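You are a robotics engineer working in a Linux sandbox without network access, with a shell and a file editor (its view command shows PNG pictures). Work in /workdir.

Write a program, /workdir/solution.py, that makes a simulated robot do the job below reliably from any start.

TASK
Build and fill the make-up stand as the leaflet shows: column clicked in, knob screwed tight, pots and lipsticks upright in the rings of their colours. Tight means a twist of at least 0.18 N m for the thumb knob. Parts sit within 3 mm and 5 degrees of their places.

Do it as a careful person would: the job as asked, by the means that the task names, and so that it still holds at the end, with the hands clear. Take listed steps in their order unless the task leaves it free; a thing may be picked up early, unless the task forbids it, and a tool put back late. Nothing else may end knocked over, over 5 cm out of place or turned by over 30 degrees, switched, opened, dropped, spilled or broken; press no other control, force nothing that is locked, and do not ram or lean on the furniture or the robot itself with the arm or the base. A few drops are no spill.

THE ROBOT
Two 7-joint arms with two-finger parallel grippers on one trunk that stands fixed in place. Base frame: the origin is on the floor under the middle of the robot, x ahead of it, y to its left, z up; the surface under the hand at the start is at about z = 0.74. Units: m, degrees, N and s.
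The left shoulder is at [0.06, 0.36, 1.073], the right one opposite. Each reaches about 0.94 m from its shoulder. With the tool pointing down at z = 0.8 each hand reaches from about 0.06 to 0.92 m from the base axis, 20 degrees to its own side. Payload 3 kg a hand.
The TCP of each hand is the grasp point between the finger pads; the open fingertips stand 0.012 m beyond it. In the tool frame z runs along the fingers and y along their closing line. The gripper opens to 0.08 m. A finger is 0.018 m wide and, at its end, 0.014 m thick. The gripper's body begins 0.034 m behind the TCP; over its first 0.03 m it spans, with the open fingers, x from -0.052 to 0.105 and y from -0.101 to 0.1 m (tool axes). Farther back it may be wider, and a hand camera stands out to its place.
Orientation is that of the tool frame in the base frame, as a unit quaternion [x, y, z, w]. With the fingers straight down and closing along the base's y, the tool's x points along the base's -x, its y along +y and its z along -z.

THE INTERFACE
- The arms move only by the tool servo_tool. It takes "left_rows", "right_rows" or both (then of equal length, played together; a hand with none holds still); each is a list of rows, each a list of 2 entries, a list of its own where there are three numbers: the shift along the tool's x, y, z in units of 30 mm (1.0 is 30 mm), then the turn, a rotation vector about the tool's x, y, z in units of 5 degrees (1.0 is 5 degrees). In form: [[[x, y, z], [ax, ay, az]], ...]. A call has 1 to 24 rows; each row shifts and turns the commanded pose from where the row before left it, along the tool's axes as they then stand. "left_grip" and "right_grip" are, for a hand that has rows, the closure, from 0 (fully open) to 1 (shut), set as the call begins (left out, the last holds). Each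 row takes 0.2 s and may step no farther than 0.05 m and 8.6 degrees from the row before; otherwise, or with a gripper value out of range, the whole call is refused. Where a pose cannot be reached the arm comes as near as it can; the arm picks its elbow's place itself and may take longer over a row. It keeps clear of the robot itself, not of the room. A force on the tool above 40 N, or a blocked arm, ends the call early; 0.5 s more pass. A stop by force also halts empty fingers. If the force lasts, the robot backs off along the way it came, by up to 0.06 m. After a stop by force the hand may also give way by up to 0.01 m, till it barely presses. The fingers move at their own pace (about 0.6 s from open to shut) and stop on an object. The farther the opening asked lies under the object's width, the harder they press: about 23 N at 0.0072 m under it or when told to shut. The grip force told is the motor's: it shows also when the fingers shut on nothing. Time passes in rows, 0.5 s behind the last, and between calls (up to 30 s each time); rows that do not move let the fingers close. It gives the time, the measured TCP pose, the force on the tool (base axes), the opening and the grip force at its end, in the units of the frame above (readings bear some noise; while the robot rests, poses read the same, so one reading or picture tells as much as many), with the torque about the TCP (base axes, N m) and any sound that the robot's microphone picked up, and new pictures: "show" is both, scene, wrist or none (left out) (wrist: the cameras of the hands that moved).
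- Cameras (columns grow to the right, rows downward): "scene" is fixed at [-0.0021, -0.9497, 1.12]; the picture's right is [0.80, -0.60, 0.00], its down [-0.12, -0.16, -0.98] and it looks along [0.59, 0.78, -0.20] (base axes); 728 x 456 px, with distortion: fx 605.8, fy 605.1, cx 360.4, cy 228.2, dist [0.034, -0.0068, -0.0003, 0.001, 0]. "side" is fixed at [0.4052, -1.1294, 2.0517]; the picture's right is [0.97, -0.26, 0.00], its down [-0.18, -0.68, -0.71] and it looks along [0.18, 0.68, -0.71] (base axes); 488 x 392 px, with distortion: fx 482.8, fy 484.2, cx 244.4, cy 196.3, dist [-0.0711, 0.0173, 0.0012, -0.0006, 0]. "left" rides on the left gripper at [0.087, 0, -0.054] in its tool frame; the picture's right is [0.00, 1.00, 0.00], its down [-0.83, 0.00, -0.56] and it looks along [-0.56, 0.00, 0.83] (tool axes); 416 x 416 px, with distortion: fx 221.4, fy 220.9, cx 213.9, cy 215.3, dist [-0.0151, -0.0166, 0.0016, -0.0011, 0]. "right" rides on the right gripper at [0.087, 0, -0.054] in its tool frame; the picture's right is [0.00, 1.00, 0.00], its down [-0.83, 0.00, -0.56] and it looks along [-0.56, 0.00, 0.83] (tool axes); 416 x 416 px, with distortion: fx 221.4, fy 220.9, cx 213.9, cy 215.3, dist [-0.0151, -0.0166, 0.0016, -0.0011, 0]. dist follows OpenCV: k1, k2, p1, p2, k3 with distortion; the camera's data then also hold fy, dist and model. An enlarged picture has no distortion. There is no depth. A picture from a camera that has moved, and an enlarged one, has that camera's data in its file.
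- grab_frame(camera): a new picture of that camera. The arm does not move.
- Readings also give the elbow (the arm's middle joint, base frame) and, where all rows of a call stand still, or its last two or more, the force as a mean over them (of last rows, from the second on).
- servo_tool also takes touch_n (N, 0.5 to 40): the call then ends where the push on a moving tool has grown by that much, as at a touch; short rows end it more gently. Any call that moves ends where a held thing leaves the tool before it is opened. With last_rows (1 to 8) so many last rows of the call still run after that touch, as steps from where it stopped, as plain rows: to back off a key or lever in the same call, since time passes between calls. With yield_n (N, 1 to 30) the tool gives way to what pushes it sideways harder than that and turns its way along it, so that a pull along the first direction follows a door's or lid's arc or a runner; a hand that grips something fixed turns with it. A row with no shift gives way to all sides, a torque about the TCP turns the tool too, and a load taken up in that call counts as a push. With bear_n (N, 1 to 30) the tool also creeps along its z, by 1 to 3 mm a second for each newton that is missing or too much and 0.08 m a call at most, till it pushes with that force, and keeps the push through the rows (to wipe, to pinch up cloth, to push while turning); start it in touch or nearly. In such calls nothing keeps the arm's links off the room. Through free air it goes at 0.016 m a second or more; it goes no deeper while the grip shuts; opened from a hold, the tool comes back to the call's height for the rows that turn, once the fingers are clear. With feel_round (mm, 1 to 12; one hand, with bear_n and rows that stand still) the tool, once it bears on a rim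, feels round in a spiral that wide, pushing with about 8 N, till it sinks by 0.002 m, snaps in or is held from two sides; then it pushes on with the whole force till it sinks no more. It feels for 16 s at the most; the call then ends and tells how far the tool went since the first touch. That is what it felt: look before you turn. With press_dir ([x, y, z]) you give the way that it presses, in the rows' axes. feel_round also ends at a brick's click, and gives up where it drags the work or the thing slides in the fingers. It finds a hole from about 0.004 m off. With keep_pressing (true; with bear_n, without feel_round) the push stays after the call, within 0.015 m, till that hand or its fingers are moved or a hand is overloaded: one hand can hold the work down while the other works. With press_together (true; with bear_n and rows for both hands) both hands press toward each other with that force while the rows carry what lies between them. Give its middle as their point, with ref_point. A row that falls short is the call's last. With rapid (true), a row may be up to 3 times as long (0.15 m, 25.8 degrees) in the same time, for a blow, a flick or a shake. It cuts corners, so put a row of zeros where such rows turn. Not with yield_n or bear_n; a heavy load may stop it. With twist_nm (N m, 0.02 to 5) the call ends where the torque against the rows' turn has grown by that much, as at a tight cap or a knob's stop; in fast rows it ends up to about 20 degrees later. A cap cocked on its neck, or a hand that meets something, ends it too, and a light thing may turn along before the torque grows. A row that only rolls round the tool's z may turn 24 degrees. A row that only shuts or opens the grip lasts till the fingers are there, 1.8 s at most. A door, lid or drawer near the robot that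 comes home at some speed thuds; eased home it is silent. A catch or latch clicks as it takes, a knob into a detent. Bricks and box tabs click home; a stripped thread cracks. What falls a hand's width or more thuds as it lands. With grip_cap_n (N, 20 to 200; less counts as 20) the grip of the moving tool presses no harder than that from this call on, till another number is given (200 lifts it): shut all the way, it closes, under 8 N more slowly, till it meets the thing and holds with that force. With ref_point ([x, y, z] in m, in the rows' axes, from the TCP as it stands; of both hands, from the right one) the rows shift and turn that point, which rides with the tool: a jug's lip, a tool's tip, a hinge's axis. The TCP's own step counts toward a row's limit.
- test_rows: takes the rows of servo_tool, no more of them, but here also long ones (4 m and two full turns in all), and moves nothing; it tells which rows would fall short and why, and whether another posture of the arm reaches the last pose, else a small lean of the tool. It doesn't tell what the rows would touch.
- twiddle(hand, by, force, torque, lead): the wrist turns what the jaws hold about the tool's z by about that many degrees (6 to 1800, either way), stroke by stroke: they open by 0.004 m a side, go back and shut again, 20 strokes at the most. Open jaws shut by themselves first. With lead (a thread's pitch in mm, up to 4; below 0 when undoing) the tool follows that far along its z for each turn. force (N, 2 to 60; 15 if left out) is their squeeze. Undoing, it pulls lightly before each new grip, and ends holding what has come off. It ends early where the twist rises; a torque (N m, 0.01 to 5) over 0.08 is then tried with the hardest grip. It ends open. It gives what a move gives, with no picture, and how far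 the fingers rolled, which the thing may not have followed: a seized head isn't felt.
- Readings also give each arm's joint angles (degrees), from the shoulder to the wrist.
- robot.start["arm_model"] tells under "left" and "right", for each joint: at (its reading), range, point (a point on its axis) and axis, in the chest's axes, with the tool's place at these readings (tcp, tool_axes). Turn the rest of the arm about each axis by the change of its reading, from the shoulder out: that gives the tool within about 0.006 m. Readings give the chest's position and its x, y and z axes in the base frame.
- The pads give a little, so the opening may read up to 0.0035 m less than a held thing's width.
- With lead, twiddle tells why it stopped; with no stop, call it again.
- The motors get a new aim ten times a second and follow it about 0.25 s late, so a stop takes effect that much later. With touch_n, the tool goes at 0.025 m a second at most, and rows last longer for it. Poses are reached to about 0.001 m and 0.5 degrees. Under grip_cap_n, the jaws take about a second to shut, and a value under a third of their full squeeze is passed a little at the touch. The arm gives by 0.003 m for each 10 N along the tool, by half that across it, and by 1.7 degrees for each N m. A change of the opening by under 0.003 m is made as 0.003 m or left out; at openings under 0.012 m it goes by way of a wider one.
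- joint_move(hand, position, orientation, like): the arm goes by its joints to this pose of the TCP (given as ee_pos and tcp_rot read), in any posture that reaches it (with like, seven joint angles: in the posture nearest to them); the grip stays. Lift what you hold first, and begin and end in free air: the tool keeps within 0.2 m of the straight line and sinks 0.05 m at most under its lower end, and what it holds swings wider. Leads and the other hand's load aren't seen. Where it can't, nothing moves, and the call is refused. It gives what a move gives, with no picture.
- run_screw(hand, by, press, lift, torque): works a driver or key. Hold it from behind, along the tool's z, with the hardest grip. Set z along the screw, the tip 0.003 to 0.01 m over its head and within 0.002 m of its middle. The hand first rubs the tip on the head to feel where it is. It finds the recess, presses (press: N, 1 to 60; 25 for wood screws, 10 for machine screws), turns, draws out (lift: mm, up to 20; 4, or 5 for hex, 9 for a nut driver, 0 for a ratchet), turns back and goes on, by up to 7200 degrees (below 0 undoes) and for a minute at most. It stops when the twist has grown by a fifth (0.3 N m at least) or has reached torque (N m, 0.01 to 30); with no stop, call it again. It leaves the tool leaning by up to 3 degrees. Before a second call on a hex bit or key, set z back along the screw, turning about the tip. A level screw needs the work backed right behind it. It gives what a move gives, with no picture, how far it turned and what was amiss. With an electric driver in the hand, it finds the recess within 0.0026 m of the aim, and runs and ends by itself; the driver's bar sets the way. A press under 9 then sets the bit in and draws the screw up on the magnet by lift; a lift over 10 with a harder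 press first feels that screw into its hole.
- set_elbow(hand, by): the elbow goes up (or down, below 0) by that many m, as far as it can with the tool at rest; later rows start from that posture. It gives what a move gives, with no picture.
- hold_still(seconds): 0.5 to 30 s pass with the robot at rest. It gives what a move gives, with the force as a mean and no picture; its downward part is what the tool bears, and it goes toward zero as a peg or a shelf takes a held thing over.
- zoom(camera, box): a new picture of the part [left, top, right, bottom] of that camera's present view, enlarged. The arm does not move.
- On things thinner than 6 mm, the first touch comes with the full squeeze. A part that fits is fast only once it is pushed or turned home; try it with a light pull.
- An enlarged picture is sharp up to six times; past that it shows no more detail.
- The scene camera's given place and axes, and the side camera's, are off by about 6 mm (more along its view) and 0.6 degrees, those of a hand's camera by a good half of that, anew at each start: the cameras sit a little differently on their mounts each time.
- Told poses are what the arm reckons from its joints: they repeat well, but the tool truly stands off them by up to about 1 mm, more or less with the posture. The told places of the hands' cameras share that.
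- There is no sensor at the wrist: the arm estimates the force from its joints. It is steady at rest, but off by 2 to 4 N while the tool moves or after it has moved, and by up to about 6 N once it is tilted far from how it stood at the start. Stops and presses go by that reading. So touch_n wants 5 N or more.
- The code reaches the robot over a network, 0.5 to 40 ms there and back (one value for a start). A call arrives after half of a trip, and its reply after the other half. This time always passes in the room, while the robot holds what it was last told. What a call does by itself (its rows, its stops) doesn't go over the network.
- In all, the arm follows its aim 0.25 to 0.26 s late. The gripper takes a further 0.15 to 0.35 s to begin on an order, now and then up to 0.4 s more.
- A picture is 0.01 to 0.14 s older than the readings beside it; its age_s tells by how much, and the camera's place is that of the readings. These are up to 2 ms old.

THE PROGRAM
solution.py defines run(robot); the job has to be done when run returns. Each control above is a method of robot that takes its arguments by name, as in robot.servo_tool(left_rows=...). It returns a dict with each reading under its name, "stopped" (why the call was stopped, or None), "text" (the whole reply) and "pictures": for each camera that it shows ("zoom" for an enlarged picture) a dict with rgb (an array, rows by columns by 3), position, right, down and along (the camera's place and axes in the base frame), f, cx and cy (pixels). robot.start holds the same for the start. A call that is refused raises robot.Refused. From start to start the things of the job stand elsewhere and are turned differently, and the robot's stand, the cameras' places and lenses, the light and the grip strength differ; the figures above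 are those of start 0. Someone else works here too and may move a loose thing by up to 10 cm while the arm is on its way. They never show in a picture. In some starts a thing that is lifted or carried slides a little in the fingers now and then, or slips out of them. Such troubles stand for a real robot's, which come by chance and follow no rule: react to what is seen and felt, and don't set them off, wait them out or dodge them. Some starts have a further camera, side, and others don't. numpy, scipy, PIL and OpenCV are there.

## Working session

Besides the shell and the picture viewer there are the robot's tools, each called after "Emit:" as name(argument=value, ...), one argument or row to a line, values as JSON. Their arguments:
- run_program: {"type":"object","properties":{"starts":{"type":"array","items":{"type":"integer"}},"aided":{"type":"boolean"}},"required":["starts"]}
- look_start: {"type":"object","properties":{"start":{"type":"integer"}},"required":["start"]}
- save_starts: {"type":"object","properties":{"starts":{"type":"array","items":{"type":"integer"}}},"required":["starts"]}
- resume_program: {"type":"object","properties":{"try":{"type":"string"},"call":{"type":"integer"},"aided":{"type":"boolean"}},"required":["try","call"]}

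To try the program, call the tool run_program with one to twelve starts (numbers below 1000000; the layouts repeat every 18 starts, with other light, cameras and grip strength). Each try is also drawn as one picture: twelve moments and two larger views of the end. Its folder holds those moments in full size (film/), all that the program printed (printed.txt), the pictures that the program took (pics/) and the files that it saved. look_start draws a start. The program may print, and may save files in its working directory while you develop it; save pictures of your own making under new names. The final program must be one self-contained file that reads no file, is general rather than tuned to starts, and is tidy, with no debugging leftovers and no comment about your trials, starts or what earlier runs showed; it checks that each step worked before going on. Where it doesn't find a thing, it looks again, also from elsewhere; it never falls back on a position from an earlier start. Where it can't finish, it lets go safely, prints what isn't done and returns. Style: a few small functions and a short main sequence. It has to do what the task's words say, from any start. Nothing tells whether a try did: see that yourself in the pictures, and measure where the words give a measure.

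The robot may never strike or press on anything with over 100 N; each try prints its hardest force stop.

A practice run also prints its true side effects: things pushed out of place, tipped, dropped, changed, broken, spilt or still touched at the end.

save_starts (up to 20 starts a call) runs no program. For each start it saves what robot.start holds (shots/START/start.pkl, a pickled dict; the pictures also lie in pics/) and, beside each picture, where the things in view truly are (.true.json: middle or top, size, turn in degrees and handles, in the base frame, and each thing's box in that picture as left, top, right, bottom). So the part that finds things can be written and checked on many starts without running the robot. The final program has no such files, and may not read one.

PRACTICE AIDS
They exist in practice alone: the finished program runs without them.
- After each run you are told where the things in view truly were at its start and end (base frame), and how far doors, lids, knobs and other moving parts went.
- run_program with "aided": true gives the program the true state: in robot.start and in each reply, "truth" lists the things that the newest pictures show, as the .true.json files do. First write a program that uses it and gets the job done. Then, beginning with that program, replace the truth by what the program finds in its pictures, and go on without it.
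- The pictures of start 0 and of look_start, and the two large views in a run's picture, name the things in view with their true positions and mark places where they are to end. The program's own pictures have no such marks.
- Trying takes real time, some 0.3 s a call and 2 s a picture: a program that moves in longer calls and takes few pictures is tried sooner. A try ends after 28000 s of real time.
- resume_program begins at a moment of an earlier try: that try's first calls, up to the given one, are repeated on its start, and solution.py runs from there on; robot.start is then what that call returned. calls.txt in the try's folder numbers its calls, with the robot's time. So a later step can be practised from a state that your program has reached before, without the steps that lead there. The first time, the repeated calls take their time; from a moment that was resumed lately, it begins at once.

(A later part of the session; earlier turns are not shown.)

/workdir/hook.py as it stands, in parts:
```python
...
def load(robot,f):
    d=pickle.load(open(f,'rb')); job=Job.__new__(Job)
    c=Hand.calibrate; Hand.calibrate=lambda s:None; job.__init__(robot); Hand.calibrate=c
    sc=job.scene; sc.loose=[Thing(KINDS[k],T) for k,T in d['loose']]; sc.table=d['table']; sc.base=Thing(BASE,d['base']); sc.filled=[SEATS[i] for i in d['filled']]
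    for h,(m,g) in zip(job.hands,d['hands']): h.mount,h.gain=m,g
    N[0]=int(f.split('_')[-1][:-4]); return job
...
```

Emit:
resume_program(
  try="042_start290",
  call=127,
)

```text
start 290: the program ran to its end; ended at 224 s after 2 calls; force stops 0; side effects: none; picture: runs/044_start290/film.png
truly, at the start (base frame, m): stand base middle [0.77, 0.121, 0.759], turned 125.0 degrees; pink balm pot middle [0.788, -0.122, 0.765], turned -89.0 degrees; green balm pot middle [0.929, -0.202, 0.758], turned 124.0 degrees; pink balm pot middle [0.93, -0.284, 0.758], turned -25.0 degrees; green balm pot middle [0.803, -0.212, 0.765], turned 77.0 degrees; bamboo divider middle [0.698, 0.514, 0.782], turned 2.0 degrees; bamboo divider middle [0.7, 0.456, 0.782], turned 2.0 degrees; bamboo divider middle [0.702, 0.398, 0.782], turned 2.0 degrees; bamboo divider middle [0.704, 0.34, 0.782], turned 2.0 degrees; upper deck middle [0.835, 0.48, 0.762], turned -88.0 degrees; red-cased lipstick middle [0.572, -0.179, 0.776], turned 75.0 degrees; purple-cased lipstick middle [0.582, -0.262, 0.776], turned -112.0 degrees; orange-cased lipstick middle [0.688, -0.175, 0.783], turned -88.0 degrees; red-cased lipstick middle [0.638, -0.256, 0.783], turned 177.0 degrees; purple-cased lipstick middle [0.671, -0.127, 0.783], turned 7.0 degrees; orange-cased lipstick middle [0.587, -0.136, 0.776], turned 9.0 degrees
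truly, at the end (base frame, m): stand base middle [0.651, 0.016, 0.759], turned 148.0 degrees; pink balm pot middle [0.596, 0.004, 0.776], turned -107.0 degrees; green balm pot middle [0.929, -0.202, 0.758], turned 124.0 degrees; pink balm pot middle [0.997, -0.277, 0.758], turned -24.0 degrees; green balm pot middle [0.639, 0.072, 0.776], turned -151.0 degrees; bamboo divider middle [0.698, 0.514, 0.782], turned 2.0 degrees; bamboo divider middle [0.7, 0.456, 0.782], turned 2.0 degrees; bamboo divider middle [0.702, 0.398, 0.782], turned 2.0 degrees; bamboo divider middle [0.704, 0.34, 0.782], turned 2.0 degrees; upper deck middle [0.835, 0.48, 0.762], turned -88.0 degrees; red-cased lipstick middle [0.572, -0.179, 0.776], turned 75.0 degrees; purple-cased lipstick middle [0.582, -0.262, 0.776], turned -112.0 degrees; orange-cased lipstick middle [0.688, -0.175, 0.783], turned -88.0 degrees; red-cased lipstick middle [0.638, -0.256, 0.783], turned 177.0 degrees; purple-cased lipstick middle [0.671, -0.127, 0.783], turned 7.0 degrees; orange-cased lipstick middle [0.587, -0.136, 0.776], turned 9.0 degrees
{'time': 224.1, 'right_ee_pos': [0.925, -0.2838, 0.7767], 'right_tcp_rot': [0.002, 0.966, 0.001, 0.259], 'right_grip_width': 0.054, 'right_force': [-0.2, 0.3, 2.2], 'stopped': None}
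```

Emit:
resume_program(
  try="042_start290",
  call=128,
)

```text
start 290: the program ran to its end; ended at 226 s after 2 calls; force stops 0; side effects: none; picture: runs/045_start290/film.png
truly, at the start (base frame, m): stand base middle [0.77, 0.121, 0.759], turned 125.0 degrees; pink balm pot middle [0.788, -0.122, 0.765], turned -89.0 degrees; green balm pot middle [0.929, -0.202, 0.758], turned 124.0 degrees; pink balm pot middle [0.93, -0.284, 0.758], turned -25.0 degrees; green balm pot middle [0.803, -0.212, 0.765], turned 77.0 degrees; bamboo divider middle [0.698, 0.514, 0.782], turned 2.0 degrees; bamboo divider middle [0.7, 0.456, 0.782], turned 2.0 degrees; bamboo divider middle [0.702, 0.398, 0.782], turned 2.0 degrees; bamboo divider middle [0.704, 0.34, 0.782], turned 2.0 degrees; upper deck middle [0.835, 0.48, 0.762], turned -88.0 degrees; red-cased lipstick middle [0.572, -0.179, 0.776], turned 75.0 degrees; purple-cased lipstick middle [0.582, -0.262, 0.776], turned -112.0 degrees; orange-cased lipstick middle [0.688, -0.175, 0.783], turned -88.0 degrees; red-cased lipstick middle [0.638, -0.256, 0.783], turned 177.0 degrees; purple-cased lipstick middle [0.671, -0.127, 0.783], turned 7.0 degrees; orange-cased lipstick middle [0.587, -0.136, 0.776], turned 9.0 degrees
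truly, at the end (base frame, m): stand base middle [0.651, 0.016, 0.759], turned 148.0 degrees; pink balm pot middle [0.596, 0.004, 0.776], turned -107.0 degrees; green balm pot middle [0.929, -0.202, 0.758], turned 124.0 degrees; pink balm pot middle [0.997, -0.277, 0.758], turned -24.0 degrees; green balm pot middle [0.639, 0.072, 0.776], turned -151.0 degrees; bamboo divider middle [0.698, 0.514, 0.782], turned 2.0 degrees; bamboo divider middle [0.7, 0.456, 0.782], turned 2.0 degrees; bamboo divider middle [0.702, 0.398, 0.782], turned 2.0 degrees; bamboo divider middle [0.704, 0.34, 0.782], turned 2.0 degrees; upper deck middle [0.835, 0.48, 0.762], turned -88.0 degrees; red-cased lipstick middle [0.572, -0.179, 0.776], turned 75.0 degrees; purple-cased lipstick middle [0.582, -0.262, 0.776], turned -112.0 degrees; orange-cased lipstick middle [0.688, -0.175, 0.783], turned -88.0 degrees; red-cased lipstick middle [0.638, -0.256, 0.783], turned 177.0 degrees; purple-cased lipstick middle [0.671, -0.127, 0.783], turned 7.0 degrees; orange-cased lipstick middle [0.587, -0.136, 0.776], turned 9.0 degrees
{'time': 226.0, 'right_ee_pos': [0.925, -0.2842, 0.7771], 'right_tcp_rot': [0.002, 0.966, -0.002, 0.257], 'right_grip_width': 0.0, 'right_force': [-1.0, 1.4, 3.3], 'stopped': None}
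```

```bash
cd /workdir && cp sol.py solution.py && cmp solution.py runs/042_start290/solution.py && echo restored
```

```text
restored
```

```bash
cd /workdir && python3 - <<'E'
import pickle, glob, numpy as np
s = pickle.load(open(sorted(glob.glob('shots/*/start.pkl'))[0], 'rb'))
m = s['arm_model']['right']
print(m.keys() if isinstance(m, dict) else type(m))
from scipy.spatial.transform import Rotation as R
from scipy.optimize import minimize
J = m['joints'] if isinstance(m, dict) and 'joints' in m else None
print(str(m)[:900])
E
echo; for d in runs/03[5-9]_* runs/04[0-2]_*; do echo "$d: $(tail -n1 $d/printed.txt | cut -c1-50) | $(grep -c 'out of reach' $d/printed.txt) | $(grep -c -E 'missed|not where' $d/printed.txt)"; done
```

```text
dict_keys(['at', 'range', 'point', 'axis', 'slides', 'tcp', 'tool_axes'])
{'at': [9.03, 5.09, 5.94, 125.34, -0.66, 49.57, 15.36], 'range': [[-164.0, 164.0], [-99.0, 99.0], [-164.0, 164.0], [6.0, 174.0], [-164.0, 164.0], [-33.0, 179.0], [-209.0, 119.0]], 'point': [[0.06, -0.36, 0.0], [0.06, -0.36, 0.0], [0.0877, -0.3556, 0.3148], [0.167, -0.3343, 0.3075], [0.5008, -0.2434, 0.1215], [0.5008, -0.2434, 0.1215], [0.5857, -0.22, 0.0145]], 'axis': [[0.0, 0.0, 1.0], [-0.157, 0.9876, 0.0], [0.0875, 0.0139, 0.9961], [-0.258, 0.9661, 0.0092], [0.7343, 0.2023, -0.648], [-0.2652, 0.9642, 0.0004], [0.0004, 0.0006, -1.0]], 'slides': [False, False, False, False, False, False, False], 'tcp': [0.5857, -0.22, -0.0855], 'tool_axes': [[-1.0, -0.0003, -0.0004], [-0.0003, 1.0, 0.0006], [0.0004, 0.0006, -1.0]]}

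runs/035_start266: Not done: orange lipstick. | 6 | 0
runs/035_start267: Not done: divider, deck, knob, red lipstick, purpl | 5 | 0
runs/035_start268: Not done: orange lipstick. | 0 | 0
runs/035_start269: Not done: purple lipstick. | 1 | 0
runs/035_start270: Not done: red lipstick, purple lipstick. | 6 | 0
runs/035_start271: The stand is built and filled. | 0 | 0
runs/035_start272: Not done: red lipstick, purple lipstick. | 6 | 0
runs/035_start275: The stand is built and filled. | 0 | 1
runs/036_start272: The stand is built and filled. | 0 | 1
runs/037_start272: The stand is built and filled. | 0 | 0
runs/038_start267: The stand is built and filled. | 0 | 0
runs/039_start266: The stand is built and filled. | 0 | 0
runs/040_start276: The stand is built and filled. | 0 | 1
runs/040_start277: The stand is built and filled. | 0 | 1
runs/041_start277: The stand is built and filled. | 0 | 0
runs/041_start278: The stand is built and filled. | 0 | 0
runs/041_start279: The stand is built and filled. | 0 | 0
runs/041_start280: The stand is built and filled. | 0 | 0
runs/041_start281: The stand is built and filled. | 0 | 1
runs/041_start282: The stand is built and filled. | 0 | 1
runs/041_start283: The stand is built and filled. | 0 | 1
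runs/041_start284: The stand is built and filled. | 0 | 0
runs/042_start285: The stand is built and filled. | 0 | 1
runs/042_start286: The stand is built and filled. | 0 | 0
runs/042_start287: The stand is built and filled. | 0 | 2
runs/042_start288: The stand is built and filled. | 0 | 0
runs/042_start289: The stand is built and filled. | 0 | 0
runs/042_start290: Not done: pink pot, divider, divider, divider, div | 9 | 1
runs/042_start291: The stand is built and filled. | 0 | 0
runs/042_start292: The stand is built and filled. | 0 | 0
runs/042_start293: The stand is built and filled. | 0 | 0
runs/042_start294: The stand is built and filled. | 0 | 0
```

```bash
cd /workdir && python3 - <<'E'
import pickle, glob, numpy as np
from scipy.spatial.transform import Rotation as R
from scipy.optimize import minimize
s = pickle.load(open(sorted(glob.glob('shots/*/start.pkl'))[0], 'rb'))
m = s['arm_model']['right']
chest = np.array([0, 0, 1.073])
def tool(q):
    p, A = np.array(m['tcp']), np.array(m['tool_axes']).T
    for k in range(6, -1, -1):
        r = R.from_rotvec(np.radians(q[k] - m['at'][k]) * np.array(m['axis'][k])).as_matrix()
        p, A = r @ (p - m['point'][k]) + m['point'][k], r @ A
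    return p + chest, A
pot, radius, top = np.array([0.997, -0.277]), 0.018, 0.776
def gap(q):
    p, A = tool(q)
    out = []
    for side in (1, -1):
        t = p + 0.012 * A[:, 2] + side * 0.007 * A[:, 1]
        out.append(np.hypot(max(np.linalg.norm(t[:2] - pot) - radius, 0), max(t[2] - top, 0)))
    return min(out)
rng = np.random.default_rng(0)
best = min((minimize(gap, np.array(m['at']) + rng.normal(0, 25, 7), bounds=m['range'], method='L-BFGS-B') for _ in range(30)), key=lambda r: r.fun)
p, A = tool(best.x)
print('pot middle to shoulder', np.linalg.norm(np.r_[pot, 0.758] - [0.06, -0.36, 1.073]).round(3))
print('least gap, shut fingertips to pot', round(best.fun, 4), 'tcp', p.round(3), 'tcp reach', np.linalg.norm(p - [0.06, -0.36, 1.073]).round(3))
E
cmp solution.py runs/042_start290/solution.py && echo "solution.py is the tested file"
```

```text
pot middle to shoulder 0.992
least gap, shut fingertips to pot 0.0111 tcp [ 0.955 -0.281  0.782] tcp reach 0.944
solution.py is the tested file
```

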